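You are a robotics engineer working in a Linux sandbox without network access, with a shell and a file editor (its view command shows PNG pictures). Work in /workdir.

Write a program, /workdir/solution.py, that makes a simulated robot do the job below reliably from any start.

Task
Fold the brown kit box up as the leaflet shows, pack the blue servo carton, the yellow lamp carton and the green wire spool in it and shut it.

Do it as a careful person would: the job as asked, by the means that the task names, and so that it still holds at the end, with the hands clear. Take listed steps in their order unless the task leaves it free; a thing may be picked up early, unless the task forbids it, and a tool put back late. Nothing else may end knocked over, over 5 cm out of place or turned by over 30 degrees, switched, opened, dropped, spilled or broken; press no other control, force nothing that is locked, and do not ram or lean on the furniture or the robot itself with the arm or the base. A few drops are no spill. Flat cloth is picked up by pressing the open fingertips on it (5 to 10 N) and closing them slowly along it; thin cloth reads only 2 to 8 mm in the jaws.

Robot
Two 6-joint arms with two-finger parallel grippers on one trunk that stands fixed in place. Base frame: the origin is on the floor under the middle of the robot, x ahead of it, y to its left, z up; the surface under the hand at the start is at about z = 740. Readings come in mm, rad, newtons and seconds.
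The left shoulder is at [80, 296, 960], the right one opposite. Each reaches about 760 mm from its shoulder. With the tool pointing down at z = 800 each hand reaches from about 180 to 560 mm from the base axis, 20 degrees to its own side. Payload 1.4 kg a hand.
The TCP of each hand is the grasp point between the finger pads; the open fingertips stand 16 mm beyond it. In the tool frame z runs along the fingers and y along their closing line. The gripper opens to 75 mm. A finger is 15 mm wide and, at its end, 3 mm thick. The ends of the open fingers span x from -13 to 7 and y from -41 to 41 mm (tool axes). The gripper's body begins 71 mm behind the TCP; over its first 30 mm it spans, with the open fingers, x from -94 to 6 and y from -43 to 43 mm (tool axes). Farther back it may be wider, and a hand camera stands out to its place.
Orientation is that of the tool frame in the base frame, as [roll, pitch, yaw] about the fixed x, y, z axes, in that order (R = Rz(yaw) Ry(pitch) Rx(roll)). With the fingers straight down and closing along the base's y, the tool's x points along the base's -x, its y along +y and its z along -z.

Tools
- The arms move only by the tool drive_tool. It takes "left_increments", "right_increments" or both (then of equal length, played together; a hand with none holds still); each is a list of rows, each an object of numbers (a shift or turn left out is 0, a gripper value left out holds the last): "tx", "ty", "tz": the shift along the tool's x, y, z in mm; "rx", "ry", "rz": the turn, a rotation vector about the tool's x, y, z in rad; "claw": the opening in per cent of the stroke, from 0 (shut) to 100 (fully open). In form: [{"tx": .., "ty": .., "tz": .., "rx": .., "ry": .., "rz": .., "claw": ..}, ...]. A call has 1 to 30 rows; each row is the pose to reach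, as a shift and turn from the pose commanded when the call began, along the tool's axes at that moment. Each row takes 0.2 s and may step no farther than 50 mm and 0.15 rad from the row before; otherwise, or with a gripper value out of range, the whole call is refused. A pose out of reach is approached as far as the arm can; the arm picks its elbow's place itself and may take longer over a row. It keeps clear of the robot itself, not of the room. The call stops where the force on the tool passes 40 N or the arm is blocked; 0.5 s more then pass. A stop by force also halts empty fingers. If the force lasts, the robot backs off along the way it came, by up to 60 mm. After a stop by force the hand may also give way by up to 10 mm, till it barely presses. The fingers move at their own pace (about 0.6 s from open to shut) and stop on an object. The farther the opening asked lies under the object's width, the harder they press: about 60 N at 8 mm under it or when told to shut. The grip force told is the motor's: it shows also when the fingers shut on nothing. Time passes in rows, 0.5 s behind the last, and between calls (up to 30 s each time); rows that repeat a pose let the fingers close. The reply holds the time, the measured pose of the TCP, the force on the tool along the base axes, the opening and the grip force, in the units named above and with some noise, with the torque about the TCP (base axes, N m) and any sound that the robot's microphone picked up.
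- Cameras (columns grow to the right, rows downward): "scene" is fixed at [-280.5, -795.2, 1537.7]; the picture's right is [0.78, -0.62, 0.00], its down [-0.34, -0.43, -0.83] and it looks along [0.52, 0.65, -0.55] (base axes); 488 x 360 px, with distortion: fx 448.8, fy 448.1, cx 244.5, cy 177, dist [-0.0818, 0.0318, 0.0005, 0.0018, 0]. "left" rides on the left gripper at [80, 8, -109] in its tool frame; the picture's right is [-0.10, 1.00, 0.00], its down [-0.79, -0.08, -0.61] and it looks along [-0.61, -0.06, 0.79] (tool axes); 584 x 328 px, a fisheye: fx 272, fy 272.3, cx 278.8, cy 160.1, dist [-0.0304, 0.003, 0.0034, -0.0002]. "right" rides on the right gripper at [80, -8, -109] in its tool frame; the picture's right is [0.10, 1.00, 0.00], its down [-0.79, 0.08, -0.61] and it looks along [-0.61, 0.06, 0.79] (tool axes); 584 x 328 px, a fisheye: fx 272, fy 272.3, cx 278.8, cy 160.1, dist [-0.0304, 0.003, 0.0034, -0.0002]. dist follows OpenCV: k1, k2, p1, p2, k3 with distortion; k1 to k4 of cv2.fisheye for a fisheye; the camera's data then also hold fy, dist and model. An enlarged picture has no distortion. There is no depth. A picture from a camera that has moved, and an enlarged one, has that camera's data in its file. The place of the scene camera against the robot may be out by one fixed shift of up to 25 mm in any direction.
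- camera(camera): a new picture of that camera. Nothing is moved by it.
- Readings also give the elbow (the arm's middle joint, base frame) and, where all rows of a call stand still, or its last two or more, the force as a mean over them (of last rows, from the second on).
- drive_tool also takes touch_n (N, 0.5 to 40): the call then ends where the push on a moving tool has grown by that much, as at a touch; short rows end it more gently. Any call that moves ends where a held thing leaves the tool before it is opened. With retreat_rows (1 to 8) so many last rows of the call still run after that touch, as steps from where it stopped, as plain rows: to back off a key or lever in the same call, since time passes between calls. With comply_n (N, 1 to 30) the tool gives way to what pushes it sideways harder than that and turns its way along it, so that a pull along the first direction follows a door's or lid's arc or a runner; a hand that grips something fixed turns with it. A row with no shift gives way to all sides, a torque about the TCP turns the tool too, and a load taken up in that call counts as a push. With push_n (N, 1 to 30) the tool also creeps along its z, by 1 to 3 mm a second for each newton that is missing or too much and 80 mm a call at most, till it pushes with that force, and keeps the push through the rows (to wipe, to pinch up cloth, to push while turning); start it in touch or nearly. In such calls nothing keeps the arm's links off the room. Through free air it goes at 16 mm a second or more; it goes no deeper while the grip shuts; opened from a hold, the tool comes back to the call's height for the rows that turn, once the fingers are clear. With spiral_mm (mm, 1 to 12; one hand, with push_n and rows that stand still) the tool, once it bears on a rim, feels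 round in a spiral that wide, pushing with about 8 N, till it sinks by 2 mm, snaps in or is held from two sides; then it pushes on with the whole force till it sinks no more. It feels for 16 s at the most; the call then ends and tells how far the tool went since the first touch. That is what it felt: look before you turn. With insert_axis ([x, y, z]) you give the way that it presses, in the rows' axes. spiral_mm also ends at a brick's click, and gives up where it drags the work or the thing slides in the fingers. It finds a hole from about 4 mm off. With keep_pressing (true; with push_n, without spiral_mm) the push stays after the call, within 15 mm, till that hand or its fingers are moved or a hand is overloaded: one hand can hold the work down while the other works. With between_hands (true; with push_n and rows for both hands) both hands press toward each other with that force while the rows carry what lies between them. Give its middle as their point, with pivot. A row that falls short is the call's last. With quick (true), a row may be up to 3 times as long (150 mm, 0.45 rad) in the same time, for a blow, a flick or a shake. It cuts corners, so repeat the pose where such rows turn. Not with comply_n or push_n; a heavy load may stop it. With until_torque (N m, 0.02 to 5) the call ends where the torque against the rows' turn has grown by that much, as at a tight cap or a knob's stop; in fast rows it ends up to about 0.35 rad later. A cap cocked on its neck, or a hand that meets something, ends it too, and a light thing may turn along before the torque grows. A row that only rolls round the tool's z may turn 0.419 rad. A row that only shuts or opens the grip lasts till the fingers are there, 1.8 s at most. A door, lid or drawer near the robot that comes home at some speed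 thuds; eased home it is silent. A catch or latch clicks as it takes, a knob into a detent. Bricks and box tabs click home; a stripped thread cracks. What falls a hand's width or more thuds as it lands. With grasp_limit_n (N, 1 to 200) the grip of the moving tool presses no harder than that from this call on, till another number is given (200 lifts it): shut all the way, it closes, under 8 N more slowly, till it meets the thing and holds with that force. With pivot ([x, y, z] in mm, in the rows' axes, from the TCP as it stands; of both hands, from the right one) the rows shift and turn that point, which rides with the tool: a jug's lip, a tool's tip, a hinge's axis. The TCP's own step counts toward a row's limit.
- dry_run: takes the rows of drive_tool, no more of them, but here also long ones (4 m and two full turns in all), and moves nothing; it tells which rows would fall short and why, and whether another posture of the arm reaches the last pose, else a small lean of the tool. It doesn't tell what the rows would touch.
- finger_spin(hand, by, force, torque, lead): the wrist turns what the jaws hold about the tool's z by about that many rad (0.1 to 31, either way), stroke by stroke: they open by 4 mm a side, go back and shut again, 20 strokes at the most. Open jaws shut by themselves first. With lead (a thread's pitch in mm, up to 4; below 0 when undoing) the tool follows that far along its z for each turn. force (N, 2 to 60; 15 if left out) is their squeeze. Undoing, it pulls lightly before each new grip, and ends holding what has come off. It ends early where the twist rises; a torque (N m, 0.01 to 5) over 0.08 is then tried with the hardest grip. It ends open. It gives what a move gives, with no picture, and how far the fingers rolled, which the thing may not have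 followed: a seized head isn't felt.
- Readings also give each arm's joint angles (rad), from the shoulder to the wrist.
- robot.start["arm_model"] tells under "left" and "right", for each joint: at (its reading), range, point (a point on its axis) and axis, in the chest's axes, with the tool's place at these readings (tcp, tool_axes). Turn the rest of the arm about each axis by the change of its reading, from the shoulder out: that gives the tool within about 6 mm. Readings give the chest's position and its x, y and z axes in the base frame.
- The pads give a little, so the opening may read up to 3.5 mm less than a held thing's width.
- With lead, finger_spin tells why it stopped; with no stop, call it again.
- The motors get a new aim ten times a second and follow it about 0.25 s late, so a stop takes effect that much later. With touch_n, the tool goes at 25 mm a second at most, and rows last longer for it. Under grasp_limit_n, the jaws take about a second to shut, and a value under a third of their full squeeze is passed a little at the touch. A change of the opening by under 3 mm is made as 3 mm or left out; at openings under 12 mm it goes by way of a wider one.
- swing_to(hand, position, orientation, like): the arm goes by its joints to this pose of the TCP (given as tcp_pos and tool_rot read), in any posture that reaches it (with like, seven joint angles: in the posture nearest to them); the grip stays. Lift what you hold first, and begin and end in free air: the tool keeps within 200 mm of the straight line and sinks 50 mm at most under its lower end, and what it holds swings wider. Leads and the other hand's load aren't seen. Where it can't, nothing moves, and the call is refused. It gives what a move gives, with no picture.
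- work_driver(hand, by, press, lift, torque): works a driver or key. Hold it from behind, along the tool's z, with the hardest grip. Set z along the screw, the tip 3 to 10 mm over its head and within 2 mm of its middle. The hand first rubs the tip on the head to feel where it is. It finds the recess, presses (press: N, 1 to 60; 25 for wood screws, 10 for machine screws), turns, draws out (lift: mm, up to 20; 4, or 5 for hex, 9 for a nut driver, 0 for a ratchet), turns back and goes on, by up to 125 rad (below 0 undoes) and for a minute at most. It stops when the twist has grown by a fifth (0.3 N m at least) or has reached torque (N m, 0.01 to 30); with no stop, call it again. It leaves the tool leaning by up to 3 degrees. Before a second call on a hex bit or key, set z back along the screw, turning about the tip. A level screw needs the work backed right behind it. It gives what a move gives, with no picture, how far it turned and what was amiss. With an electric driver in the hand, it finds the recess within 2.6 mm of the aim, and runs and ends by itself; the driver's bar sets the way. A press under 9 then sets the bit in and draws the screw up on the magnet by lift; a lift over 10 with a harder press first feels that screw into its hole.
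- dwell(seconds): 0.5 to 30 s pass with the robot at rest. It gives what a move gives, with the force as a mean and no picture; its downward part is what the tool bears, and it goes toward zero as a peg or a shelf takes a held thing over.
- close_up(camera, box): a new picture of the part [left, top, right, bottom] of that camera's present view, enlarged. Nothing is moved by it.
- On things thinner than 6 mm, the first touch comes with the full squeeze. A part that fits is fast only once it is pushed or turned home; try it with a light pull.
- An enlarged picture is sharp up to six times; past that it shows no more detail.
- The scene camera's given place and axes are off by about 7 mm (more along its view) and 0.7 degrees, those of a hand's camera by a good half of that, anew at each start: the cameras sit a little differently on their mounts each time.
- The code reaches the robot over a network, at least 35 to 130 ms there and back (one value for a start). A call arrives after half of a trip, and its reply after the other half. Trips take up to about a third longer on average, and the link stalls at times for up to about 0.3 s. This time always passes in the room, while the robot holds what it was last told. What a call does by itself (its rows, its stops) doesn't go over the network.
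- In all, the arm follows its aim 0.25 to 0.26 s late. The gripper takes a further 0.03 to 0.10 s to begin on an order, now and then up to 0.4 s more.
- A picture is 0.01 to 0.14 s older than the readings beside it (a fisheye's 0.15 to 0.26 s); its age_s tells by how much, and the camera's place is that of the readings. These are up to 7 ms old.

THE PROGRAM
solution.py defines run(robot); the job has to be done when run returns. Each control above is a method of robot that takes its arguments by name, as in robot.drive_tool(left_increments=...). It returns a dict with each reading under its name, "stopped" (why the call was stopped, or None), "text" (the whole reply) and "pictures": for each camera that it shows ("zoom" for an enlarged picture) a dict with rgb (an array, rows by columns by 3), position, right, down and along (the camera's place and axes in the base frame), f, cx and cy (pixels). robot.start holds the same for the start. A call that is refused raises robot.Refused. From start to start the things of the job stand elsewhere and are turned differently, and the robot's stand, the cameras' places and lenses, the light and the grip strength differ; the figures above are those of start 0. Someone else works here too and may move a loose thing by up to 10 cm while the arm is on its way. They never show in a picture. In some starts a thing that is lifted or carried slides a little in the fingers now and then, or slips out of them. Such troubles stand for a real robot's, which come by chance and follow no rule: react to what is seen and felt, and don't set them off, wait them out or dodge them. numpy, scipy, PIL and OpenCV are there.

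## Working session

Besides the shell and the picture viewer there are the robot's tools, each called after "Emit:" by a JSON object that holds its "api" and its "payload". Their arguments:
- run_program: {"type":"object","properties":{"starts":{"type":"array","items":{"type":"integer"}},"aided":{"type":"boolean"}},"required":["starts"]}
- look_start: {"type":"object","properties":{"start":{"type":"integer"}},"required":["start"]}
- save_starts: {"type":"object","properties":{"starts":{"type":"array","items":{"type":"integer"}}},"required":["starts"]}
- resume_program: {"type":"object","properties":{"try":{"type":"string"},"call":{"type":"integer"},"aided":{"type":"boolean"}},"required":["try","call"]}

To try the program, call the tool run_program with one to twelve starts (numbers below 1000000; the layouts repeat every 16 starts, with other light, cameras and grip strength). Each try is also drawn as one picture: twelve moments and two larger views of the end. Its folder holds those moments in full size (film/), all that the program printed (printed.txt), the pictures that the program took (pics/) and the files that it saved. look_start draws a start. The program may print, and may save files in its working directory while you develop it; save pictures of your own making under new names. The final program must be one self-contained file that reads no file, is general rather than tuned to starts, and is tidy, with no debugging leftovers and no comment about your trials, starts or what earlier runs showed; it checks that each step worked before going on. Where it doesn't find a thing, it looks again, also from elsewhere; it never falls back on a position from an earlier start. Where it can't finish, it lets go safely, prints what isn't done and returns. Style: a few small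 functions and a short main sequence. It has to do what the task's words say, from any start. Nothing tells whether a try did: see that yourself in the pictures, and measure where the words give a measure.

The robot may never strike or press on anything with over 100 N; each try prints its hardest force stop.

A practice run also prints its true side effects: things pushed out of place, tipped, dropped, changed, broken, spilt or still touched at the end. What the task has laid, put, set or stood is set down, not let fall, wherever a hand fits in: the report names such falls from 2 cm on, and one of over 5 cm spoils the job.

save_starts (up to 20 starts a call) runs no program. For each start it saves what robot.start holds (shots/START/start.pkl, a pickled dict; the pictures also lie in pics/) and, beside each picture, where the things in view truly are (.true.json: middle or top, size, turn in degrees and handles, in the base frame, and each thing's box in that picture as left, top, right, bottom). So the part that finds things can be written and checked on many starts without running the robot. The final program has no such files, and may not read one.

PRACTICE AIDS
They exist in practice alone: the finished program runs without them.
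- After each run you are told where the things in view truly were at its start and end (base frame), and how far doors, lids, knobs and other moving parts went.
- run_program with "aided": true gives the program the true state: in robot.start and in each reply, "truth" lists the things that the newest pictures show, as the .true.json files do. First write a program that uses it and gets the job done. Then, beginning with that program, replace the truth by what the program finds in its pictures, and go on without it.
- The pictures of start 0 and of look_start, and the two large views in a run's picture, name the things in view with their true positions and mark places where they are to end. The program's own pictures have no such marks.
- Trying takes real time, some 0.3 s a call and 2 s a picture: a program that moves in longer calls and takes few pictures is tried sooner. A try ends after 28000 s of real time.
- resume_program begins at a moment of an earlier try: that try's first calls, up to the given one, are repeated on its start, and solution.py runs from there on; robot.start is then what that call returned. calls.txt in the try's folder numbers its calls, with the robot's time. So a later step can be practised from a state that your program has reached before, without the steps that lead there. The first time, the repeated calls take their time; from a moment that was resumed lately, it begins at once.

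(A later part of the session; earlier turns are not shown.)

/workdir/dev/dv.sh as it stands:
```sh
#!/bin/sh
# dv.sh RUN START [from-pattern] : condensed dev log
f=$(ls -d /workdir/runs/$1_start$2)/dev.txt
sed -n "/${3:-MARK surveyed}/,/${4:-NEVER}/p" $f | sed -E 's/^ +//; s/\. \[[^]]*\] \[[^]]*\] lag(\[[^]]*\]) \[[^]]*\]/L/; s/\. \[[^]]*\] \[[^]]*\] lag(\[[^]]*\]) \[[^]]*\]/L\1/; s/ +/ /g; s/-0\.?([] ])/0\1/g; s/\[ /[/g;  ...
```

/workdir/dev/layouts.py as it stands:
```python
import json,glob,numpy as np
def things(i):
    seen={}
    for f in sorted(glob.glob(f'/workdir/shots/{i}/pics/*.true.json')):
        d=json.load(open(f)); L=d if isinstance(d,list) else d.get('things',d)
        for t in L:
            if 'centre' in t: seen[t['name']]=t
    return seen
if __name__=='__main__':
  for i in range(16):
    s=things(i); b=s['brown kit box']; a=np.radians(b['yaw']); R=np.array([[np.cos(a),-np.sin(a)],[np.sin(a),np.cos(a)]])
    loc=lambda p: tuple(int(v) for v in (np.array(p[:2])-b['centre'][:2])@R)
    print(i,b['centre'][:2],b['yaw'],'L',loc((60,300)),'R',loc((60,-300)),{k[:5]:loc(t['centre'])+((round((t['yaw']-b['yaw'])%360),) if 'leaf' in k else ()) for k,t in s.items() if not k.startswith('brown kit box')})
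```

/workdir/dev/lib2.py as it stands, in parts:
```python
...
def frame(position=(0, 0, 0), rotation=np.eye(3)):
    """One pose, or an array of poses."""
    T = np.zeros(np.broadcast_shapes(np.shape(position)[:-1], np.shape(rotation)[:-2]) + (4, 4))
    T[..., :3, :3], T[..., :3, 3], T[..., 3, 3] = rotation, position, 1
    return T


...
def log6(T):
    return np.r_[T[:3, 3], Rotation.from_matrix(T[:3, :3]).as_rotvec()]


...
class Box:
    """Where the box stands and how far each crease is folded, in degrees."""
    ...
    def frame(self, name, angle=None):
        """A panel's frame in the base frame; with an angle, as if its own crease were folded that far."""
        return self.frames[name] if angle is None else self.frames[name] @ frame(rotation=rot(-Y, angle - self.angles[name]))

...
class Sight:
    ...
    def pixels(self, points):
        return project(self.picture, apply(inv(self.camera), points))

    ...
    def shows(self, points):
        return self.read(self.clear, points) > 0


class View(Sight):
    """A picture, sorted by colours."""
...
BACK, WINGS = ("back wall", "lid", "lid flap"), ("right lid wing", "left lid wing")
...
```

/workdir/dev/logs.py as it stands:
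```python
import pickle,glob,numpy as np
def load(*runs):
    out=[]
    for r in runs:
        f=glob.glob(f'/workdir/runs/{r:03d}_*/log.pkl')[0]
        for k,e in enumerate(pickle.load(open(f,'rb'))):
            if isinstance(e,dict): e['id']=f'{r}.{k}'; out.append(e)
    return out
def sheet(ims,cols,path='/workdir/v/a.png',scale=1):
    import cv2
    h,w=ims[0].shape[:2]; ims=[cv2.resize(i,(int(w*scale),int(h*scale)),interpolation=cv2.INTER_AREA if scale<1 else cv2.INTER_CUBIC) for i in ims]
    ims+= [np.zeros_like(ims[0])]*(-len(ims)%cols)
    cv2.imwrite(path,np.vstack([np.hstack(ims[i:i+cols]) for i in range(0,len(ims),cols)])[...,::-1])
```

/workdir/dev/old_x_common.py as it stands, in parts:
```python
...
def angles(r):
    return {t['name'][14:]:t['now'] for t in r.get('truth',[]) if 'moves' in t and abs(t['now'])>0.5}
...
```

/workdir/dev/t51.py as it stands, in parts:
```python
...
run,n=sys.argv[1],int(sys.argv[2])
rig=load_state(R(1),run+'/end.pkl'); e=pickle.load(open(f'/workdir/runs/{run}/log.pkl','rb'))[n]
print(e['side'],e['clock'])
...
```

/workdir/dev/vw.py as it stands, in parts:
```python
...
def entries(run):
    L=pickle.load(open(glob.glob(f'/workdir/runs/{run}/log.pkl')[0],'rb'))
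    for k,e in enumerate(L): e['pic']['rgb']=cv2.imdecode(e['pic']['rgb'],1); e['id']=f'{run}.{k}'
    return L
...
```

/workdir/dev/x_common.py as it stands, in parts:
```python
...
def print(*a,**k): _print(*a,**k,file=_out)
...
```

View /workdir/v/a.png

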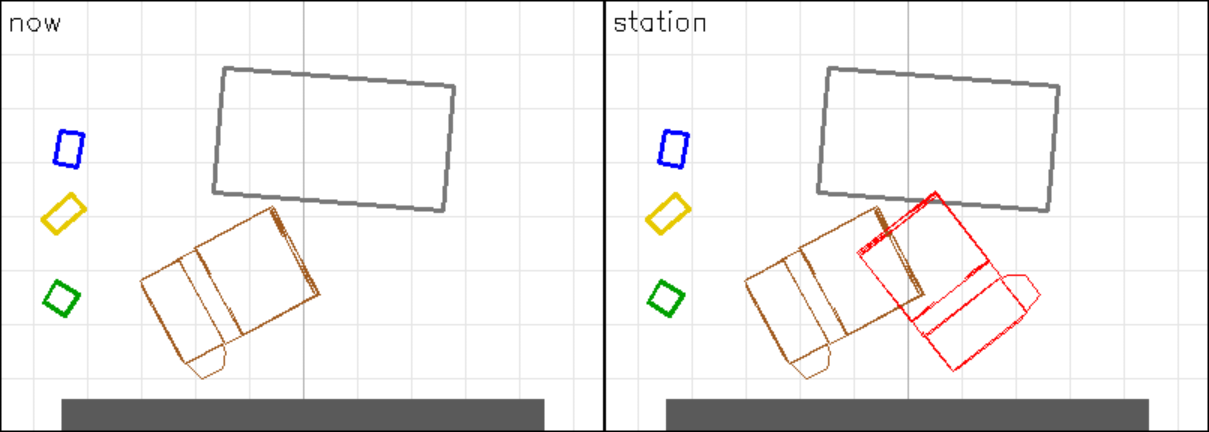

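```bash
cd /workdir/dev; awk '/MARK wings/{f=1} f' ../runs/072_start14/dev.txt | grep -v 'see[0-9]* nothing' | cut -c1-180 | grep -v '^    see' | head -75; echo; cat ../runs/072_start20/dev.txt | grep -v 'see[0-9]* nothing' | cut -c1-200
```

```text
MARK wings 1895.4 (426,-26,108) fw90 wt90 iw90 bw43 l26 lf59 rs90 rfe90 rbe94 rlw89 ls90 lfe90 lbe91 llw88
  plan (426,-26,108) -inf None way [[410.0, -20.0, 175.0]]
SLIDE [-8.  3. 34.] right side left 0.97
     . pinched right side [  8.7 -14.2  11. ] [-0.04, -0.01, -1.0] w2  lf110
     . carried w2  lf110
SLIDE [-1.  1. 34.] right side left 0.97
     . pinched right side [  8.9 -36.1   9.6] [-0.04, 0.02, -1.0] w2  
     . carried w2  
  plan (405,-13,175) 0.76 right way None
TRANSFER blue servo carton -0.93 ('left', 60, [[0.13, -0.07, -0.99], [-2.68, 0.63, 21.7]], '(441,-46,29)')
item blue servo carton 1 (497,440,339) 22.0 0.8 0 ([499.0, 443.0, 751.0], 159.0, 0)
item blue servo carton 1 (498,437,339) 22.0 0.9 0 ([499.0, 443.0, 751.0], 159.0, 0)
  close [ 1.4 -2.3  0. ] 0 [-0.9 -0.   0.2]
     . grasped w42  
item blue servo carton 1 (498,439,340) 22.0 0.4 10 ([500.0, 444.0, 751.0], 160.0, 0)
  slip 4.2
     . set [-3.5  0.5  2.5] w42  llw90
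item blue servo carton 1 (439,-44,28) 22.0 0.5 0 ([439.0, -34.0, 754.0], -152.0, 0)
TRANSFER yellow lamp carton -4.52 ('left', 110, [[0.45, 0.6, -0.66], [-1.27, -6.27, 22.71]], '(362,-43,304)')
item yellow lamp carton 1 (722,264,103) 20.0 1.0 0 ([733.0, 261.0, 750.0], 98.0, 0)
item yellow lamp carton 1 (717,261,290) 20.0 1.0 8 ([733.0, 261.0, 750.0], 98.0, 0)
  close [-5.4 -2.7  0. ] 7 [ 0.1 -0.4  1. ]
     . grasped   
item yellow lamp carton 1 (742,269,296) 20.0 0.7 0 ([752.0, 268.0, 750.0], 111.0, 0)
TRANSFER yellow lamp carton -4.42 ('left', 60, [[0.52, 0.51, -0.68], [1.48, -5.52, 19.75]], '(362,-33,304)')
item yellow lamp carton 1 (740,265,298) 20.0 1.2 0 ([752.0, 268.0, 750.0], 111.0, 0)
item yellow lamp carton 1 (740,263,296) 20.0 0.9 12 ([752.0, 268.0, 750.0], 111.0, 0)
  close [ 0.4 -1.4  0. ] -2 [ 4.  -0.5  7.8]
item yellow lamp carton 1 (743,267,296) 20.0 0.9 0 ([752.0, 268.0, 750.0], 111.0, 0)
TRANSFER yellow lamp carton -4.49 ('left', 60, [[0.45, 0.6, -0.66], [-3.2, -6.27, 22.71]], '(364,-33,306)')
item yellow lamp carton 1 (740,265,297) 20.0 0.9 0 ([752.0, 268.0, 750.0], 111.0, 0)
item yellow lamp carton 1 (738,267,289) 20.0 0.9 14 ([752.0, 268.0, 750.0], 111.0, 0)
  close [-2.   1.6  0. ] -7 [-0.2 -0.5  0.9]
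     . grasped   
item yellow lamp carton 1 (767,288,298) 20.0 1.1 0 ([778.0, 289.0, 750.0], 110.0, 0)
TRANSFER yellow lamp carton -5.46 ('left', 60, [[0.45, 0.6, -0.66], [-14.92, -6.27, 22.71]], '(370,-44,301)')
item yellow lamp carton 1 (764,291,298) 20.0 1.0 0 ([778.0, 289.0, 750.0], 110.0, 0)
item yellow lamp carton 1 (759,288,305) 20.0 0.8 9 ([778.0, 289.0, 750.0], 110.0, 0)
  close [-4.4 -2.8  0. ] 7 [-1.2 -0.5  0.4]
     . grasped   
item yellow lamp carton 1 (785,274,298) 20.0 1.0 0 ([796.0, 274.0, 750.0], 111.0, 0)
TRANSFER yellow lamp carton -inf None
TRANSFER yellow lamp carton -inf None
TRANSFER green wire spool -0.1 ('left', 60, [[0.61, 0.16, -0.77], [-6.88, -1.85, 20.28]], '(444,371,246)')
item green wire spool 1 (661,384,326) 22.0 0.4 0 ([669.0, 389.0, 751.0], 15.0, 0)
item green wire spool 1 (660,382,26) 22.0 1.0 0 ([669.0, 389.0, 751.0], 15.0, 0)
  close [-0.8 -1.2  0. ] 0 [-1.   1.   0.6]
     . grasped w45  
item green wire spool 1 (661,383,41) 22.0 3.6 0 ([669.0, 393.0, 751.0], 15.0, 0)
  slip -0.9
     . set [-1.5 -0.7  0.2] w45  
item green wire spool 1 (443,370,82) 22.0 0.4 0 ([446.0, 384.0, 751.0], 63.0, 0)
TRANSFER yellow lamp carton -inf None
TRANSFER yellow lamp carton -inf None
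SLIDE [ 37. -41. -46.] right side left 0.96
     . pinched right side [  9.3 -25.4   3.6] [-0.05, -0.03, -1.0] w2  
     . carried w2  
SLIDE [ 44. -49. -46.] left side right 0.1
     . pinched left side [19.8 48.1 -6.6] [0.04, -0.26, -0.96] w2  rbe95
     . carried w2  rbe95
TRANSFER yellow lamp carton -inf None
TRANSFER yellow lamp carton -inf None
SLIDE [-6. 52. 17.] left side right 0.22
     . pinched left side [26.9 58.3 -6.3] [0.02, -0.33, -0.94] w2  
     . carried w2  
SLIDE [-6. 56. 17.] right side left 0.79
     . pinched right side [ 23.5 -39.8   9. ] [-0.05, -0.2, -0.98] w2  
     . carried w2  
TRANSFER yellow lamp carton -inf None
TRANSFER yellow lamp carton -inf None
SLIDE [-14. -27. -16.] right side left 0.94
     . pinched right side [  8.6 -24.3   9.6] [-0.05, -0.09, -1.0] w2  
     . carried w2  
TRANSFER yellow lamp carton -inf None
TRANSFER yellow lamp carton -inf None

first [ 417.5 -335.6] -143.0 [ 341.8 -162.7] 98.0
adjust 7 (350,-179,99) [-0.4  0.   0.   0.   0.   0.   0.   0.   0.   0.  -0.  -0.1 -0.1 -6.2  0.3 -1.6 -0.   0.   3.3] [1.4 1.1 1.  1.1 0.6 0.7 1.3]
adjust 14 (348,-174,99) [-0.5 -0.1 -0.1 -0.2  1.4 -2.1 -3.9  1.9 -5.1  0.   0.  -0.1 -0.1 -6.2  0.3 -1.6 -1.9  5.1  3.3] [0.6 1.  0.7 0.9 0.5 1.4 0.7 1.2 1.  1.1 1.  0.6 0.7 1.4]
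leaflet [ 456.9 -344.7] -145.0
item blue servo carton 2 (551,77,2) 22.0 8.9 0 ([555.0, 88.0, 751.0], 178.0, 0)
item blue servo carton 2 (570,91,71) 22.0 12.9 0 ([555.0, 88.0, 751.0], 178.0, 0)
item blue servo carton 2 (551,77,2) 22.0 9.2 0 ([555.0, 88.0, 751.0], 178.0, 0)
item blue servo carton 2 (551,77,2) 22.0 9.2 0 ([555.0, 88.0, 751.0], 178.0, 0)
item blue servo carton 2 (551,77,2) 22.0 9.2 0 ([555.0, 88.0, 751.0], 178.0, 0)
item blue servo carton 2 (551,77,2) 22.0 9.2 0 ([555.0, 88.0, 751.0], 178.0, 0)
item blue servo carton 2 (551,77,2) 22.0 9.2 0 ([555.0, 88.0, 751.0], 178.0, 0)
item blue servo carton 2 (551,77,2) 22.0 9.2 0 ([555.0, 88.0, 751.0], 178.0, 0)
item blue servo carton 2 (575,99,72) 22.0 14.8 0 ([555.0, 88.0, 751.0], 178.0, 0)
item blue servo carton 2 (551,77,2) 22.0 9.2 0 ([555.0, 88.0, 751.0], 178.0, 0)
item blue servo carton 2 (572,98,84) 22.0 15.0 0 ([555.0, 88.0, 751.0], 178.0, 0)
item blue servo carton 2 (551,77,2) 22.0 9.2 0 ([555.0, 88.0, 751.0], 178.0, 0)
item blue servo carton 2 (571,88,83) 22.0 13.6 0 ([555.0, 88.0, 751.0], 178.0, 0)
item blue servo carton 2 (551,77,2) 22.0 9.2 0 ([555.0, 88.0, 751.0], 178.0, 0)
item blue servo carton 2 (572,90,62) 22.0 14.4 0 ([555.0, 88.0, 751.0], 178.0, 0)
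item blue servo carton 2 (551,77,2) 22.0 9.2 0 ([555.0, 88.0, 751.0], 178.0, 0)
item blue servo carton 2 (573,90,277) 22.0 14.6 0 ([555.0, 88.0, 751.0], 178.0, 0)
item blue servo carton 2 (554,86,355) 22.0 8.9 0 ([555.0, 88.0, 751.0], 178.0, 0)
item blue servo carton 2 (577,94,83) 22.0 15.8 0 ([555.0, 88.0, 751.0], 178.0, 0)
item blue servo carton 2 (554,86,355) 22.0 8.9 0 ([555.0, 88.0, 751.0], 178.0, 0)
item blue servo carton 2 (572,96,272) 22.0 14.7 0 ([555.0, 88.0, 751.0], 178.0, 0)
item blue servo carton 2 (554,86,355) 22.0 8.9 0 ([555.0, 88.0, 751.0], 178.0, 0)
item blue servo carton 2 (572,88,12) 22.0 15.2 0 ([555.0, 88.0, 751.0], 178.0, 0)
TROUBLE the blue servo carton is nowhere to be seen
MARK end 171.4 (348,-174,99) 
```

```bash
cd /workdir/dev; cat t53.py; cat > t55.py <<'E'
from top import *
run=sys.argv[1]; col=sys.argv[2]; spot=np.array(eval(sys.argv[3]))
L=pickle.load(open(f'/workdir/runs/{run}/log.pkl','rb')); I=[]
for i,e in enumerate(L[:int(sys.argv[4])]):
    pic=dict(e['pic']); pic['rgb']=cv2.imdecode(pic['rgb'],1)
    v=View(pic,e['pose']@e['mount'],np.vstack(e['balls']),e['grey'])
    if not v.shows(spot): continue
    x,y=v.pixels(spot).round().astype(int)
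    P=lambda a:np.pad(a,((70,70),(70,70),(0,0)))[y:y+140,x:x+140]
    im=P(pic['rgb'][...,::-1]).copy(); m=P(np.dstack([v.colours[col]*255]*3).astype('u1'))
    cv2.putText(im,f"{i}{e['side'][0]}",(2,14),0,.5,(0,0,255)); I.append(np.vstack([im,m])); print(i,e['side'],e['grey'].round(2).tolist())
cv2.imwrite('/workdir/v/a.png',np.hstack(I[:9]))
E
export OMP_NUM_THREADS=1; python3 t55.py 072_start20 blue "(551,82,752)" 14
```

```text
from vw import *
import re
S.print=lambda *a:None
for run in sys.argv[1:]:
    L=entries(run); txt=open(f'/workdir/runs/{run}/dev.txt').read()
    if 'TRANSFER' not in txt: continue
    t=txt[txt.index('TRANSFER'):]; rig=Rig(Fake(0)); rig.edge=level(250,0,0); last=None
    for m in re.finditer(r'TRANSFER (\w+ \w+ \w+)|see(\d+) nothing\n((?:item .*\n)*)(  close)?',t):
        if m[1]: name=m[1]; continue
        if m[3]: true=eval(m[3].strip().split('\n')[-1].split(' (',2)[2].join('( '))
        if m[4] and not m[3]:
            rig.things[name]=Block(level(*true[0][:2],true[1],741),0*X,X); b=find_item(rig,name,[view_of(L[int(m[2])])],14)
            print(run,m[2],name[:5],true,b and (where(b.pose),b.high[2]))
        elif m[3] and re.search(r'\(1\d\d,-[45]',m[3]):
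            rig.things[name]=Block(level(*true[0][:2],true[1],741),0*X,X); b=find_item(rig,name,[view_of(L[int(m[2])])])
            print(run,m[2],'rack',name[:5],true,b and (where(b.pose),b.high[2]))
6 left [1.03, 1.07, 0.9]
12 right [1.07, 1.0, 0.93]
13 right [1.07, 1.0, 0.93]
```

View /workdir/v/a.png

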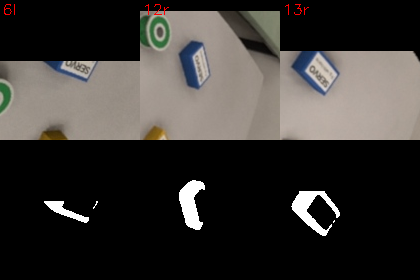

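```bash
cd /workdir/dev; for s in 16 14; do ./dv.sh 072 $s | awk '/MARK front/{f=1} /MARK raised/{f=0} f' | grep -v '^L' | cut -c1-170 | head -34 | grep -v '^PRY'; echo; done
```

```text
MARK front 1121.6 (395,-40,179) fw90 wt90 iw90 rs90 rfe90 rbe96 ls90 lfe90 lbe85
PUSH left back ear
plan (395,-40,179) 0.25 right
see85 l t1133 170/11 (397,-40,179) T (397,-42,179)  ;hold left [16.8 -34.8 3.5] [-0.09, 0.15, -0.98]
see86 r t1140 84/2 (397,-36,179) T (397,-42,178)  ;work right [[0.88, -0.4, 0.25], [0.02, -0.5, -0.87], [-54.22, 112.72, 57.25]]
see87 r t1162 88/11 (399,-36,179) lbe86 T (397,-42,179) 
plan (399,-36,179) 1.0 right
see88 r t1171 106/25 (398,-38,179) T (397,-42,179) | amiss iw ;along 0.0 lean 0 side 1 tilt 42 ;. squeezed  ;. tilted 
see89 r t1187 161/6 (387,33,183) lf0 T (390,29,183) 
plan (387,33,183) 1.0 right
see90 r t1192 110/30 (388,32,183) T (390,29,183) | amiss iw ;along 0.0 lean 0 side 1 tilt 42 ;. squeezed  ;. tilted 
see91 r t1208 122/29 (376,92,187) lf-1 lbe82 T (383,86,186) | amiss iw
plan (376,92,187) 1.0 right
see92 r t1213 110/32 (379,89,186) T (383,86,186) | amiss iw ;along 0.0 lean 0 side 1 tilt 42 ;. squeezed lbe85 ;. tilted lbe85
see93 r t1230 121/2 (373,124,187) lf0 T (376,118,187) 
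plan (373,124,187) 0.91 right
see94 r t1237 104/30 (373,121,187) T (376,118,187) | amiss iw ;along 0.0 lean 6 side 1 tilt 42 ;. squeezed  ;. tilted 
see95 r t1254 121/36 (366,138,188) lf-1 T (372,138,187) | amiss iw
plan (366,138,188) 0.91 right
see96 r t1259 102/33 (368,139,188) T (372,138,187) | amiss iw ;along 0.0 lean 6 side 1 tilt 42 ;. squeezed  ;. tilted 
see97 r t1275 115/19 (362,157,188) lf-1 T (367,155,188) 
plan (362,157,188) 0.87 right
see98 r t1279 113/33 (364,157,188) T (367,155,188) | amiss iw ;along -19.333333333333336 lean 6 side 1 tilt 42 ;. squeezed  ;. tilted 
see99 r t1296 130/12 (362,160,188) lf-1 T (367,160,188) 
plan (362,160,188) 0.83 right
see100 r t1301 97/29 (363,162,188) T (367,160,188) | amiss iw ;along 0.0 lean 12 side 1 tilt 42 ;. squeezed  ;. tilted 
see101 r t1318 149/13 (360,178,188) lf-1 T (364,178,188) 

MARK front 1297.3 (393,-60,182) fw90 wt90 iw90 rs90 rfe90 rbe99 ls90 lfe90 lbe92
plan (393,-60,182) 1.0 right
see99 r t1306 107/17 (395,-57,182) T (395,-52,181) | amiss iw ;along 0.0 lean 0 side 1 tilt 42 ;. squeezed rbe96 ;. tilted rbe96
see100 r t1323 120/8 (394,4,183) lf-2 T (391,10,182) 
plan (394,4,183) 1.0 right
see101 r t1328 106/15 (394,3,183) T (391,10,182) | amiss iw ;along 0.0 lean 0 side 1 tilt 42 ;. squeezed  ;. tilted 
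see102 r t1345 161/12 (387,56,185) lf0 T (386,65,184) 
plan (387,56,185) 0.95 right
see103 r t1350 121/22 (387,58,185) T (386,65,184) | amiss iw ;along -19.333333333333336 lean 0 side 1 tilt 42 ;. squeezed  ;. tilted 
see104 r t1367 174/9 (384,110,186) lf0 T (382,118,186) 
plan (384,110,186) 0.83 right
see105 r t1372 110/11 (384,111,186) T (382,118,186) | amiss iw ;along 0.0 lean 12 side 1 tilt 42 ;. squeezed w26 lf3 ;. tilted 
see106 r t1390 168/29 (379,158,188) lf2 T (377,168,188) | amiss ls
plan (379,158,188) 0.74 right
see107 r t1394 104/9 (377,161,188) T (377,168,188) | amiss iw ;along 0.0 lean 18 side 1 tilt 42 ;. squeezed w29 lf5 ;. tilted 
see108 r t1411 132/13 (371,198,191) lf0 T (373,206,190) 
plan (371,198,191) 0.69 right
see109 r t1416 113/14 (373,197,191) T (373,206,190) | amiss iw ;along -19.333333333333336 lean 18 side 1 tilt 42 ;. squeezed w24 lf4 ;. tilted 
see110 r t1433 139/33 (373,220,192) lf-1 lbe89 T (372,231,192) | amiss iw
plan (373,220,192) 0.65 left
see111 l t1444 139/9 (372,221,192) T (372,231,191)  ;along -58.0 lean 12 side 1 tilt 42 ;. squeezed w69 lbe91 ;. tilted w43 lf5 lbe91
see112 l t1462 185/18 (372,226,192) lf5 lbe91 T (371,233,191) 
plan (372,226,192) 0.66 left
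see113 l t1466 107/2 (370,223,192) T (371,233,191)  ;along -19.333333333333336 lean 18 side 1 tilt 42 ;. squeezed w68  ;. tilted w40 lf24
see114 l t1484 143/24 (370,231,191) lf25 T (369,238,191) | amiss rs
TROUBLE lifting the lid flap
```

```bash
cd /workdir/dev; for s in 22 13; do grep -B7 TROUBLE ../runs/072_start$s/dev.txt | cut -c1-170; echo ======; done
```

```text
item blue servo carton 1 (561,167,305) 22.0 0.3 10 ([561.0, 170.0, 751.0], 124.0, 0)
  slip 0.6
    see34 l t334 58/171 (389,-73,164) lbe81 | true (388,-72,164) lbe-41 | amiss b fw iw bw rs lfe lbe
     . set [-1.7 -0.9 -0. ] w41  
    see35 l t348 140/89 (387,-76,164)  | true (388,-72,164)  | amiss b bw l
    see36 nothing
item blue servo carton 1 (558,170,304) 22.0 0.6 0 ([559.0, 170.0, 751.0], 124.0, 0)
TROUBLE the blue servo carton could not be carried to its place
--
  slip 13.7
    see53 l t481 28/23 (388,-74,164)  | true (388,-72,164) lfe-40 | amiss b rs
     . set [0.4 1.  0.5] w35  lfe-40
    see54 l t488 82/31 (386,-75,164)  | true (388,-72,164)  
    see55 nothing
item yellow lamp carton 1 (504,308,286) 20.0 0.6 0 ([505.0, 309.0, 750.0], -75.0, 0)
  plan (386,-75,164) -inf None way None
TROUBLE the work is out of reach
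--
  slip -7.6
    see60 l t577 122/49 (388,-77,164)  | true (388,-72,164)  | amiss b bw
     . set [-0.5  0.9 -0.1] w36  wt-0
    see61 l t584 110/24 (388,-78,164) bw70 | true (388,-72,164) bw0 | amiss llw
    see62 nothing
item yellow lamp carton 1 (485,339,329) 20.0 1.5 0 ([487.0, 340.0, 750.0], -30.0, 0)
  plan (388,-78,164) -inf None way None
TROUBLE the work is out of reach
======
item green wire spool 1 (472,-220,317) 22.0 0.4 7 ([472.0, -220.0, 751.0], -54.0, 0)
  slip -3.0
    see35 r t265 70/138 (258,-154,141) ls45 | true (261,-156,141)  | amiss l lf lbe llw
     . set [-1.4 -0.4 -0.5] w45  
    see36 r t279 153/66 (263,-158,141) l-6 lf-3 llw4 | true (261,-156,141) l0 llw0 | amiss rlw llw
    see37 nothing
item green wire spool 1 (471,-217,292) 22.0 1.3 0 ([472.0, -221.0, 751.0], -54.0, 0)
TROUBLE the green wire spool could not be carried to its place
    see38 r t291 87/24 (261,-154,141) bw3 llw-2 | true (261,-156,141) l0 | amiss rbe
    see39 r t300 86/22 (260,-153,141) bw-0 l-10 rlw-14 | true (261,-156,141) l0 rlw0 | amiss rlw
    see40 l t315 104/79 (259,-153,141) rlw-30 | true (261,-156,141) l0 rlw0 | amiss l lf llw
    see41 l t320 98/39 (259,-152,141) l0 rlw4 | true (261,-156,141) rlw0 | amiss l rbe
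    see42 r t334 82/11 (260,-153,141) l-5 rbe-20 rlw44 | true (261,-156,141) l0 rbe0 rlw0 
    see43 r t339 97/15 (261,-155,141) l73 | true (261,-156,141) l0 | amiss rlw
TROUBLE the box cannot be made out
--
  slip 3.6
    see61 l t478 0/0 (263,-151,141)  | true (261,-156,141) bw-0 l0 lbe0 
     . set [1.6 0.7 3.8] w43  bw-0 l0 lf-0 lbe0
    see62 l t486 0/0 (263,-151,141)  | true (261,-156,141) bw-0 l0 lbe0 
    see63 nothing
item blue servo carton 1 (643,291,352) 22.0 1.1 0 ([649.0, 288.0, 751.0], -7.0, 0)
  plan (263,-151,141) -inf None way None
TROUBLE the work is out of reach
    see64 r t507 105/38 (261,-154,141) bw-2 l-14 lf2 rs-0 rlw-19 | true (261,-156,141) l0 rbe0 rlw0 lbe0 | amiss rlw
    see65 r t516 81/60 (260,-153,141) bw1 rlw-17 | true (261,-156,141) l0 rlw0 llw0 | amiss lf llw
    see66 l t530 125/47 (258,-154,141) lf80 | true (261,-156,141) l0 lf-0 | amiss bw
    see67 l t536 125/50 (260,-153,141) bw12 lf-3 rlw-12 llw-12 | true (261,-156,141) bw-0 l0 rlw0 llw0 
    see68 r t552 81/20 (260,-155,141) bw6 lf6 | true (261,-156,141) bw-0 l0 lf-0 | amiss lf
    see69 r t557 97/31 (260,-154,141) bw8 lf19 rlw-7 | true (261,-156,141) bw-0 l0 lf-0 rlw0 | amiss rlw
TROUBLE the box cannot be made out
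--
    see162 r t1752 71/7 (407,26,52)  | true (410,23,51)  
SLIDE [ -5. -19. -52.] left side right 0.98
    see163 r t1761 146/58 (408,23,51)  | true (410,23,51)  
     . pinched left side [ 8.6 13.6  2.9] [0.05, -0.0, -1.0] w2  l0 lbe91
     . carried w2  l0 lbe91
    see164 r t1775 82/22 (400,1,359) bw-0 | true (400,0,359) l-0 | amiss llw
  plan (400,1,359) -inf None way None
TROUBLE the work is out of reach
======
```

```bash
cd /workdir/dev; cat vw.py | head -30; for r in ../runs/07[12]_start*; do echo -n "$(basename $r | cut -c3-) "; awk '/^PRY lid flap/{f=1;next} /^(PRY|PUSH|RAISE|MARK|TURN)/{f=0} f&&/^  plan/{printf " [%s",substr($4,1,1)} f&&/along/{printf "%s/%s/%s", $4,$6,$8} f&&/squeezed/{printf " %s",$3} f&&/tilted/{s=""; for(i=3;i<=NF;i++) if($i~/^lf[0-9-]/) s=$i; printf " %s]",s}' $r/dev.txt; echo; done
```

```text
from fake import *
from logs import sheet
import glob
globals().update({k:v for k,v in vars(S).items() if not k.startswith('__') and k!='print'})
def entries(run):
    L=pickle.load(open(glob.glob(f'/workdir/runs/{run}/log.pkl')[0],'rb'))
    for k,e in enumerate(L): e['pic']['rgb']=cv2.imdecode(e['pic']['rgb'],1); e['id']=f'{run}.{k}'
    return L
def view_of(e,camera=None): return View(e['pic'],e['pose']@e['mount'] if camera is None else camera,np.vstack(e['balls']),e['grey'])
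def draw(v,box,camera=None,tag='',s=1):
    v=copy(v); v.camera=v.camera if camera is None else camera; im=v.picture['rgb'].copy(); im[v.clear==0]=im[v.clear==0]*.6+(40,0,0); im=cv2.resize(im,None,fx=s,fy=s,interpolation=cv2.INTER_CUBIC)
    _,p,a,size,card,J=visible_edges(v,box); o=edge_offsets(v,p,a,size,card,2+0*size)
    for u,ok,c in zip(v.pixels(p),abs(o)<1.2*edge_noise(size,card),card): cv2.circle(im,tuple(int(t) for t in (u+.5)*s),1,((0,255,255) if c else (0,255,0)) if ok else (255,0,0),-1)
    cv2.putText(im,tag,(5,20),0,.6,(255,255,0),2); return im
if __name__=='__main__':
    ims=[]
    for a in sys.argv[1:]:
        run,ks=a.split(':'); L=entries(run)
        for k in ks.split(','):
            e=L[int(k)]; f=e['fit']; ims.append(draw(view_of(e),Box(*(f[:2] if f else e['true'])),f[2] if f else None,e['id']))
    sheet(ims,min(2,len(ims)),scale=1.2)
1_start0  [r0/1/42 w69 lf23] [r0/1/42 w65 lf74]
1_start1  [r0/1/42 w69 lf4] [r0/1/42 w67 lf58]
1_start11  [r0/1/42 w63 lf4] [r0/1/42 w67 lf65]
1_start12  [r0/1/42 w67 lf14] [r0/1/42 w56 lf63]
1_start13  [N [l0/-1/42 w70 lf4] [l0/-1/42 w69 lf7] [l0/-1/42 w66 lf18] [l0/-1/42 w66 lf85]
1_start14 
1_start15  [r0/1/42 w65 ] [r0/1/42 w68 lf24] [r0/1/42 w62 lf94]
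1_start3  [r0/1/42 w64 lf16] [r0/1/42 w65 lf71]
1_start4  [r0/1/35 w68 lf14] [r0/1/35 w68 lf71]
1_start6  [r0/1/42 w69 lf12] [r0/1/42 w67 lf80]
1_start7  [r0/1/42 [r0/1/42 w67 lf4] [r0/1/42 w68 ] [r0/1/42 w68 lf60]
1_start9  [r0/1/42 w68 lf13] [r0/1/42 w66 lf84]
2_start10 
2_start13  [r0/1/42 w68 lf4] [r0/1/42 w67 lf65]
2_start14  [r0/1/42 rbe96 ] [r0/1/42  ] [r0/1/42  ] [r12/1/42 w26 ] [r18/1/42 w29 ] [r18/1/42 w24 ] [l12/1/42 w69 lf5] [l18/1/42 w68 lf24] [l18/1/42 w68 lf66]
2_start16  [r0/1/42  ] [r0/1/42  ] [r0/1/42 lbe85 ] [r6/1/42  ] [r6/1/42  ] [r6/1/42  ] [r12/1/42  ] [r12/1/42  ] [r12/1/42 w66 lf8] [r12/1/42 w66 lf69]
2_start2  [r0/1/42 w69 lf5] [r0/1/42 w68 lf7] [r0/1/42 w68 lf65]
2_start20 
2_start22  [l0/-1/42 w71 lf11] [l0/-1/42 w69 lf77]
2_start29  [N [r-12/-1/42 w67 ] [r-6/-1/42 w69 ] [r-6/-1/42 w69 ] [r-6/-1/42 w69 lf4] [r-6/-1/42 w66 lf14] [r-6/-1/42 w68 lf64]
2_start30 
2_start31  [r0/1/42 w69 lf20] [r0/1/42 w65 lf85]
2_start5  [r-6/1/42 w67 lf5] [r-6/1/42 w66 lf63]
2_start8  [l0/-1/42 w68 lf4] [l0/-1/42 w66 lf8] [l0/-1/42 w61 lf54]
```

```bash
cd /workdir/dev; export OMP_NUM_THREADS=1; python3 vw.py 072_start16:88,92 072_start14:99,111; sed -n 1,30p p2_cam.py; cat > t56.py <<'E'
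from vw import *
for a in sys.argv[1:]:
    run,ks=a.split(':'); L=entries(run)
    for k in map(int,ks.split(',')):
        e=L[k]; f=e['fit']; b=Box(*f[:2]); cam=e['pose']@e['mount']; d=log6(inv(cam)@f[2])
        T=inv(b.frame('lid flap'))@e['pose']; T2=inv(b.frame('lid flap'))@f[2]@inv(e['mount'])
        print(e['id'],'cam off',d[:3],np.degrees(d[3:]),'tcp in flap',T[:3,3],'by cam',T2[:3,3],{n:round(b.angles[n],1) for n in BACK})
E
python3 t56.py 072_start16:88,90,92,94 072_start14:99,101,103,111,113
```

```text
# ---------------------------------------------------------------- pictures

def camera_pose(picture):
    axes = np.transpose([picture["right"], picture["down"], picture["along"]])
    return frame(picture["position"], Rotation.from_matrix(axes).as_matrix())


def project(picture, points):
    """Pixels of points given in the camera's frame."""
    x, y, z = np.moveaxis(points, -1, 0)
    model, k = picture.get("model"), picture.get("dist")
    if model == "fisheye":
        r = np.hypot(x, y) + 1e-9
        t = np.arctan2(r, z)
        scale = np.where(t < 1.5, t * np.polyval([*k[::-1], 1], t * t), 50.0) / r
        a, b = x * scale, y * scale
    else:
        a, b = x / np.maximum(z, 1e-3), y / np.maximum(z, 1e-3)
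        if model == "radial":
            r2 = np.minimum(a * a + b * b, 1.0)
            g = 1 + r2 * (k[0] + r2 * (k[1] + r2 * k[4]))
            a, b = (a * g + 2 * k[2] * a * b + k[3] * (r2 + 2 * a * a),
                    b * g + k[2] * (r2 + 2 * b * b) + 2 * k[3] * a * b)
    return np.stack([picture["f"] * a + picture["cx"], picture.get("fy", picture["f"]) * b + picture["cy"]], -1)


def sample(image, pixels):
    return map_coordinates(image, [pixels[..., 1], pixels[..., 0]], order=1, mode="nearest")
072_start16.88 cam off [ 0.  -0.4  0.6] [ 0.2 -0.5 -0.4] tcp in flap [-29.8  35.9  65.9] by cam [-28.8  36.   64.6] {'back wall': np.float64(0.5), 'lid': np.float64(-0.7), 'lid flap': np.float64(-0.1)}
072_start16.90 cam off [-0.2 -0.9  0.6] [ 0.3 -0.5 -0.5] tcp in flap [-23.5  31.2  83.9] by cam [-22.4  30.6  82. ] {'back wall': np.float64(-0.3), 'lid': np.float64(0.3), 'lid flap': np.float64(-0.2)}
072_start16.92 cam off [ 0.1 -1.   0.6] [ 0.4 -0.5 -0.7] tcp in flap [-22.7  31.8  93.4] by cam [-21.8  31.   91.3] {'back wall': np.float64(-0.4), 'lid': np.float64(0.7), 'lid flap': np.float64(-0.7)}
072_start16.94 cam off [ 0.1 -1.   0.8] [ 0.2 -0.4 -0.6] tcp in flap [-20.7  39.4 104.4] by cam [-20.   39.1 102.4] {'back wall': np.float64(0.3), 'lid': np.float64(0.1), 'lid flap': np.float64(-0.1)}
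072_start14.99 cam off [-0.3 -0.2 -0.2] [ 0.2 -0.2 -0.3] tcp in flap [-1.2 19.2 81.6] by cam [-0.5 18.5 81.1] {'back wall': np.float64(1.4), 'lid': np.float64(-1.7), 'lid flap': np.float64(-0.1)}
072_start14.101 cam off [ 0.  -0.3  0.4] [ 0.2 -0.2 -0.2] tcp in flap [-3.8 24.3 87.7] by cam [-3.3 24.1 86.9] {'back wall': np.float64(1.7), 'lid': np.float64(-1.8), 'lid flap': np.float64(-1.8)}
072_start14.103 cam off [-0.2 -0.2  0.2] [ 0.2 -0.3 -0.2] tcp in flap [ 0.8  3.3 92.1] by cam [ 1.6  3.1 91.4] {'back wall': np.float64(0.7), 'lid': np.float64(-0.8), 'lid flap': np.float64(-0.3)}
072_start14.111 cam off [-0.1 -0.   0.1] [-0.4  0.   0.1] tcp in flap [ 10.  -56.6  61.8] by cam [ 10.2 -55.8  62.4] {'back wall': np.float64(1.5), 'lid': np.float64(-1.7), 'lid flap': np.float64(-0.3)}
072_start14.113 cam off [0.3 0.4 0.1] [-0.2  0.   0.2] tcp in flap [ 12.9 -16.3  63.1] by cam [ 12.6 -15.8  63.7] {'back wall': np.float64(0.9), 'lid': np.float64(-1.0), 'lid flap': np.float64(4.7)}
```

View /workdir/v/a.png

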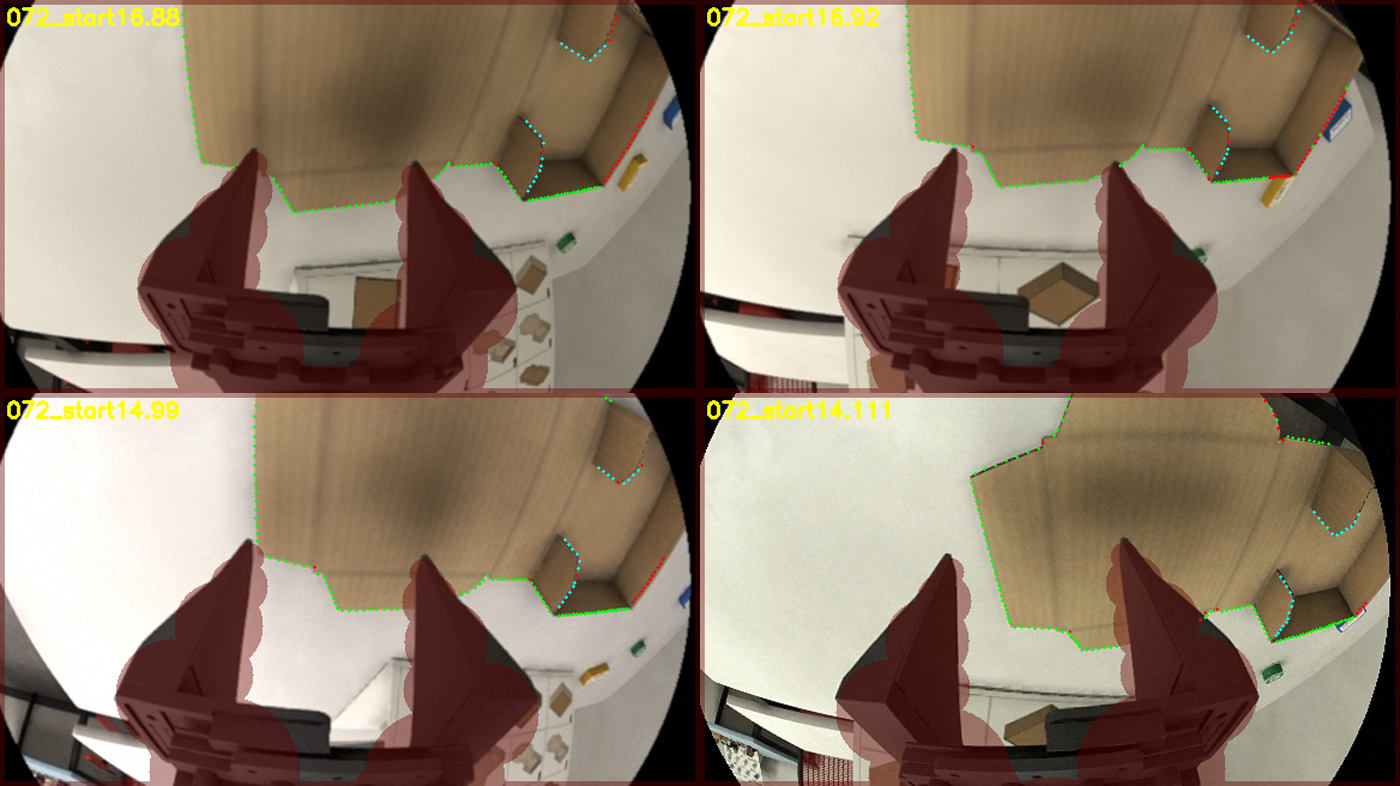

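```bash
cd /workdir/dev; grep -n "SAYS\|MARK" ../runs/072_start16/dev.txt | cut -c1-260; grep -n "SAYS\|MARK" ../runs/072_start14/dev.txt | cut -c1-230 | tail -n +6; ls ../runs/072_start16; awk '/^SEAT/{f=1} /PRY lid flap/{f=0} f' ../runs/072_start14/dev.txt | cut -c1-170 | tail -8; cat ../runs/072_start*/dev.txt ../runs/071_start*/dev.txt | grep SAYS | sed 's/[0-9.]\+/N/g' | cut -c1-150 | sort | uniq -c | sort -rn | head -20
```

```text
23:MARK surveyed 102.7 (430,-21,163) 
43:  SAYS 177.1 right hand out of reach, approached as far as the arm can: row 13 (row 13: the arm can't take that pose from this posture; short by 31.0 mm and 0.087 rad)
78:  SAYS 297.7 stopped in row 8 (right hand): the arm was blocked (hand on something outside); the commanded pose is now the measured one
118:  SAYS 441.8 right hand out of reach, approached as far as the arm can: row 2 (row 2: the arm would meet the other arm; short by 11.0 mm and 0.017 rad)
120:  SAYS 457.9 right hand out of reach, approached as far as the arm can: row 23 (row 23: joint 4 at its end (1 is at the shoulder); short by 8.0 mm and 0.035 rad)
139:MARK sides 525.6 (378,-88,167) rs90 rfe-41 rbe-42 ls87 lfe-13 lbe-13
192:  SAYS 671.9 stopped in row 1 (left hand): the arm was blocked (hand on something outside); the commanded pose is now the measured one
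194:  SAYS 680.7 stopped in row 6 (left hand): the arm was blocked (hand on something outside); the commanded pose is now the measured one
298:MARK pried 982.6 (408,-64,155) wt23 rs91 rfe92 rbe97 ls87 lfe93 lbe85
332:  SAYS 1082.2 heard: click, click
334:  SAYS 1083.1 stopped in row 2 (left hand): the force on the tool passed its limit at 40 N (the readings are from after the stop); the commanded pose is now the measured one
343:MARK front 1121.6 (395,-40,179) fw90 wt90 iw90 rs90 rfe90 rbe96 ls90 lfe90 lbe85
456:MARK raised 1454.0 (357,202,188) fw90 wt90 iw90 bw39 l26 lf30 rs90 rfe90 rbe96 ls90 lfe90 lbe87
514:MARK wings 1762.3 (439,-34,108) fw90 wt90 iw90 bw38 l25 lf58 rs90 rfe90 rbe95 rlw89 ls90 lfe90 lbe87 llw86
570:MARK packed 1902.3 (410,-11,174) fw90 wt90 iw90 bw36 l24 lf58 rs90 rfe90 rbe97 rlw89 ls90 lfe90 lbe94 llw88
600:MARK end 1963.9 (409,-11,173) fw89 wt89 iw90 bw90 l91 lf90 rs89 rfe90 rbe97 rlw90 ls90 lfe90 lbe91 llw90
102:  SAYS 297.3 stopped in row 8 (right hand): the arm was blocked (hand on something outside); the commanded pose is now the measured one
110:  SAYS 324.8 stopped in row 8 (right hand): the arm was blocked (hand on something outside); the commanded pose is now the measured one
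204:MARK sides 662.2 (434,-65,154) rs95 rfe-42 rbe-41 ls88 lfe-40 lbe-37
329:MARK pried 1102.9 (395,-60,181) wt30 iw4 rs88 rfe95 rbe97 ls89 lfe96 lbe92
372:MARK pried 1197.3 (392,-61,181) fw53 wt36 iw26 rs92 rfe88 rbe96 ls91 lfe89 lbe93
407:  SAYS 1256.8 heard: click, click
409:  SAYS 1257.7 stopped in row 2 (left hand): the force on the tool passed its limit at 40 N (the readings are from after the stop); the commanded pose is now the measured one
418:MARK front 1297.3 (393,-60,182) fw90 wt90 iw90 rs90 rfe90 rbe99 ls90 lfe90 lbe92
510:MARK raised 1578.2 (360,262,191) fw90 wt90 iw90 bw45 l25 lf36 rs90 rfe90 rbe95 ls90 lfe90 lbe91
571:MARK wings 1895.4 (426,-26,108) fw90 wt90 iw90 bw43 l26 lf59 rs90 rfe90 rbe94 rlw89 ls90 lfe90 lbe91 llw88
711:MARK end 2261.8 (426,-86,95) fw90 wt90 iw90 bw42 l25 lf57 rs90 rfe90 rbe95 rlw89 ls90 lfe90 lbe92 llw89
calls.txt
dev.txt
end.pkl
film
film.png
front.pkl
log.pkl
packed.pkl
pics
pried.pkl
printed.txt
raised.pkl
sides.pkl
solution.py
surveyed.pkl
wings.pkl
SEAT
  plan (396,-59,181) 1.0 left way None
    see97 l t1284 130/11 (395,-61,181)  | true (395,-52,181) wt81 iw98 
     . seated   rbe96
    see98 l t1295 166/5 (393,-60,182)  | true (395,-52,181)  
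MARK front 1297.3 (393,-60,182) fw90 wt90 iw90 rs90 rfe90 rbe99 ls90 lfe90 lbe92
     21   SAYS N stopped in row N (right hand): the arm was blocked (hand on something outside); the commanded pose is now the measured one
     20   SAYS N heard: click, click
      8   SAYS N stopped in row N (right hand): the held thing left the tool; the commanded pose is now the measured one
      8   SAYS N right hand out of reach, approached as far as the arm can: row N (row N: joint N at its end (N is at the shoulder); short by N mm and N rad)
      7   SAYS N left hand out of reach, approached as far as the arm can: row N (row N: the arm would meet the robot's body; short by N mm and N rad)
      5   SAYS N stopped in row N (right hand): the force on the tool passed its limit at N N (the readings are from after the stop); the commanded pose is no
      5   SAYS N stopped in row N (left hand): the held thing left the tool; the commanded pose is now the measured one
      5   SAYS N stopped in row N (left hand): the force on the tool passed its limit at N N (the readings are from after the stop); the commanded pose is now
      5   SAYS N left hand out of reach, approached as far as the arm can: row N (row N: joint N at its end (N is at the shoulder); short by N mm and N rad)
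      3   SAYS N left hand out of reach, approached as far as the arm can: row N (row N: the arm would meet the other arm; short by N mm and N rad)
      2   SAYS N the right forearm leant on something, up to N N
      2   SAYS N stopped in row N (right hand): the arm was blocked; the commanded pose is now the measured one
      2   SAYS N stopped in row N (left hand): the arm was blocked (hand on something outside); the commanded pose is now the measured one
      1   SAYS N the left forearm leant on something, up to N N
      1   SAYS N stopped in row N (left hand): the arm was blocked (hand on the robot's body); the commanded pose is now the measured one
      1   SAYS N right hand out of reach, approached as far as the arm can: row N (row N: the arm would meet the robot's body; short by N mm and N rad)
      1   SAYS N right hand out of reach, approached as far as the arm can: row N (row N: the arm would meet the other arm; short by N mm and N rad)
      1   SAYS N right hand out of reach, approached as far as the arm can: row N (row N: the arm can't take that pose from this posture; short by N mm and N 
```

```bash
cd /workdir/dev; awk '{t=$2+0} 1' ../runs/072_start14/calls.txt | head -3; awk '/ 125[5-9]\.| 12[6-9][0-9]\.| 130[0-9]\./' ../runs/072_start14/calls.txt | cut -c1-150 | head -40; cat > t57.py <<'E'
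from vw import *
L=entries(sys.argv[1])
for k in range(int(sys.argv[2]),int(sys.argv[3])):
    e=L[k]; print(k,e['side'],round(e['clock']),e['pose'][:3,3],e['pose'][:3,2].round(2).tolist(),[b[:10,:3].mean(0).round().tolist() for b in e['balls']])
E
python3 t57.py 072_start14 93 103
```

```text
1 1.4 s dwell
2 1.6 s camera
3 2.8 s dwell
577 1256.8 s drive_tool
578 1257.7 s drive_tool
579 1259.3 s drive_tool
580 1261.3 s drive_tool
581 1268.4 s drive_tool
582 1269.2 s drive_tool
583 1270.1 s swing_to
584 1271.2 s dwell
585 1271.3 s camera
586 1275.0 s drive_tool
587 1276.2 s dwell
588 1276.3 s camera
589 1279.7 s drive_tool
590 1282.9 s drive_tool
591 1284.1 s dwell
592 1284.2 s camera
593 1286.1 s drive_tool
594 1288.8 s drive_tool
595 1290.6 s drive_tool
596 1293.9 s drive_tool
597 1295.0 s dwell
598 1295.1 s camera
599 1297.3 s dwell
600 1302.8 s drive_tool
601 1305.4 s drive_tool
602 1306.5 s dwell
603 1306.6 s camera
93 right 1203 [355.5 -92.1 828.4] [0.15, 0.09, -0.99] [[423.0, 30.0, 953.0], [365.0, -99.0, 842.0]]
94 left 1210 [400.9 149.6 813.2] [-0.19, -0.66, -0.73] [[416.0, 156.0, 820.0], [369.0, -98.0, 774.0]]
95 left 1271 [323.3  61.9 946.6] [0.32, -0.07, -0.95] [[329.0, 55.0, 962.0], [390.0, -89.0, 885.0]]
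96 left 1276 [360.1  35.6 859.1] [0.1, -0.55, -0.83] [[370.0, 39.0, 874.0], [390.0, -89.0, 885.0]]
97 left 1284 [386.9  18.6 862.1] [-0.0, 0.0, -1.0] [[387.0, 6.0, 875.0], [262.0, -413.0, 1013.0]]
98 left 1295 [ 397.5 -124.6  852. ] [0.57, -0.09, -0.82] [[397.0, -133.0, 868.0], [262.0, -413.0, 1014.0]]
99 right 1306 [ 421.9 -339.   823.4] [0.1, 0.14, -0.99] [[260.0, 405.0, 1013.0], [433.0, -340.0, 837.0]]
100 right 1323 [420.5 -45.8 893.2] [0.03, 0.12, -0.99] [[260.0, 405.0, 1013.0], [433.0, -47.0, 906.0]]
101 right 1328 [ 430.7 -277.2  830.5] [0.1, 0.13, -0.99] [[260.0, 405.0, 1013.0], [442.0, -278.0, 844.0]]
102 right 1345 [322.4 -24.5 952.5] [0.35, 0.26, -0.9] [[260.0, 405.0, 1013.0], [330.0, -29.0, 968.0]]
```

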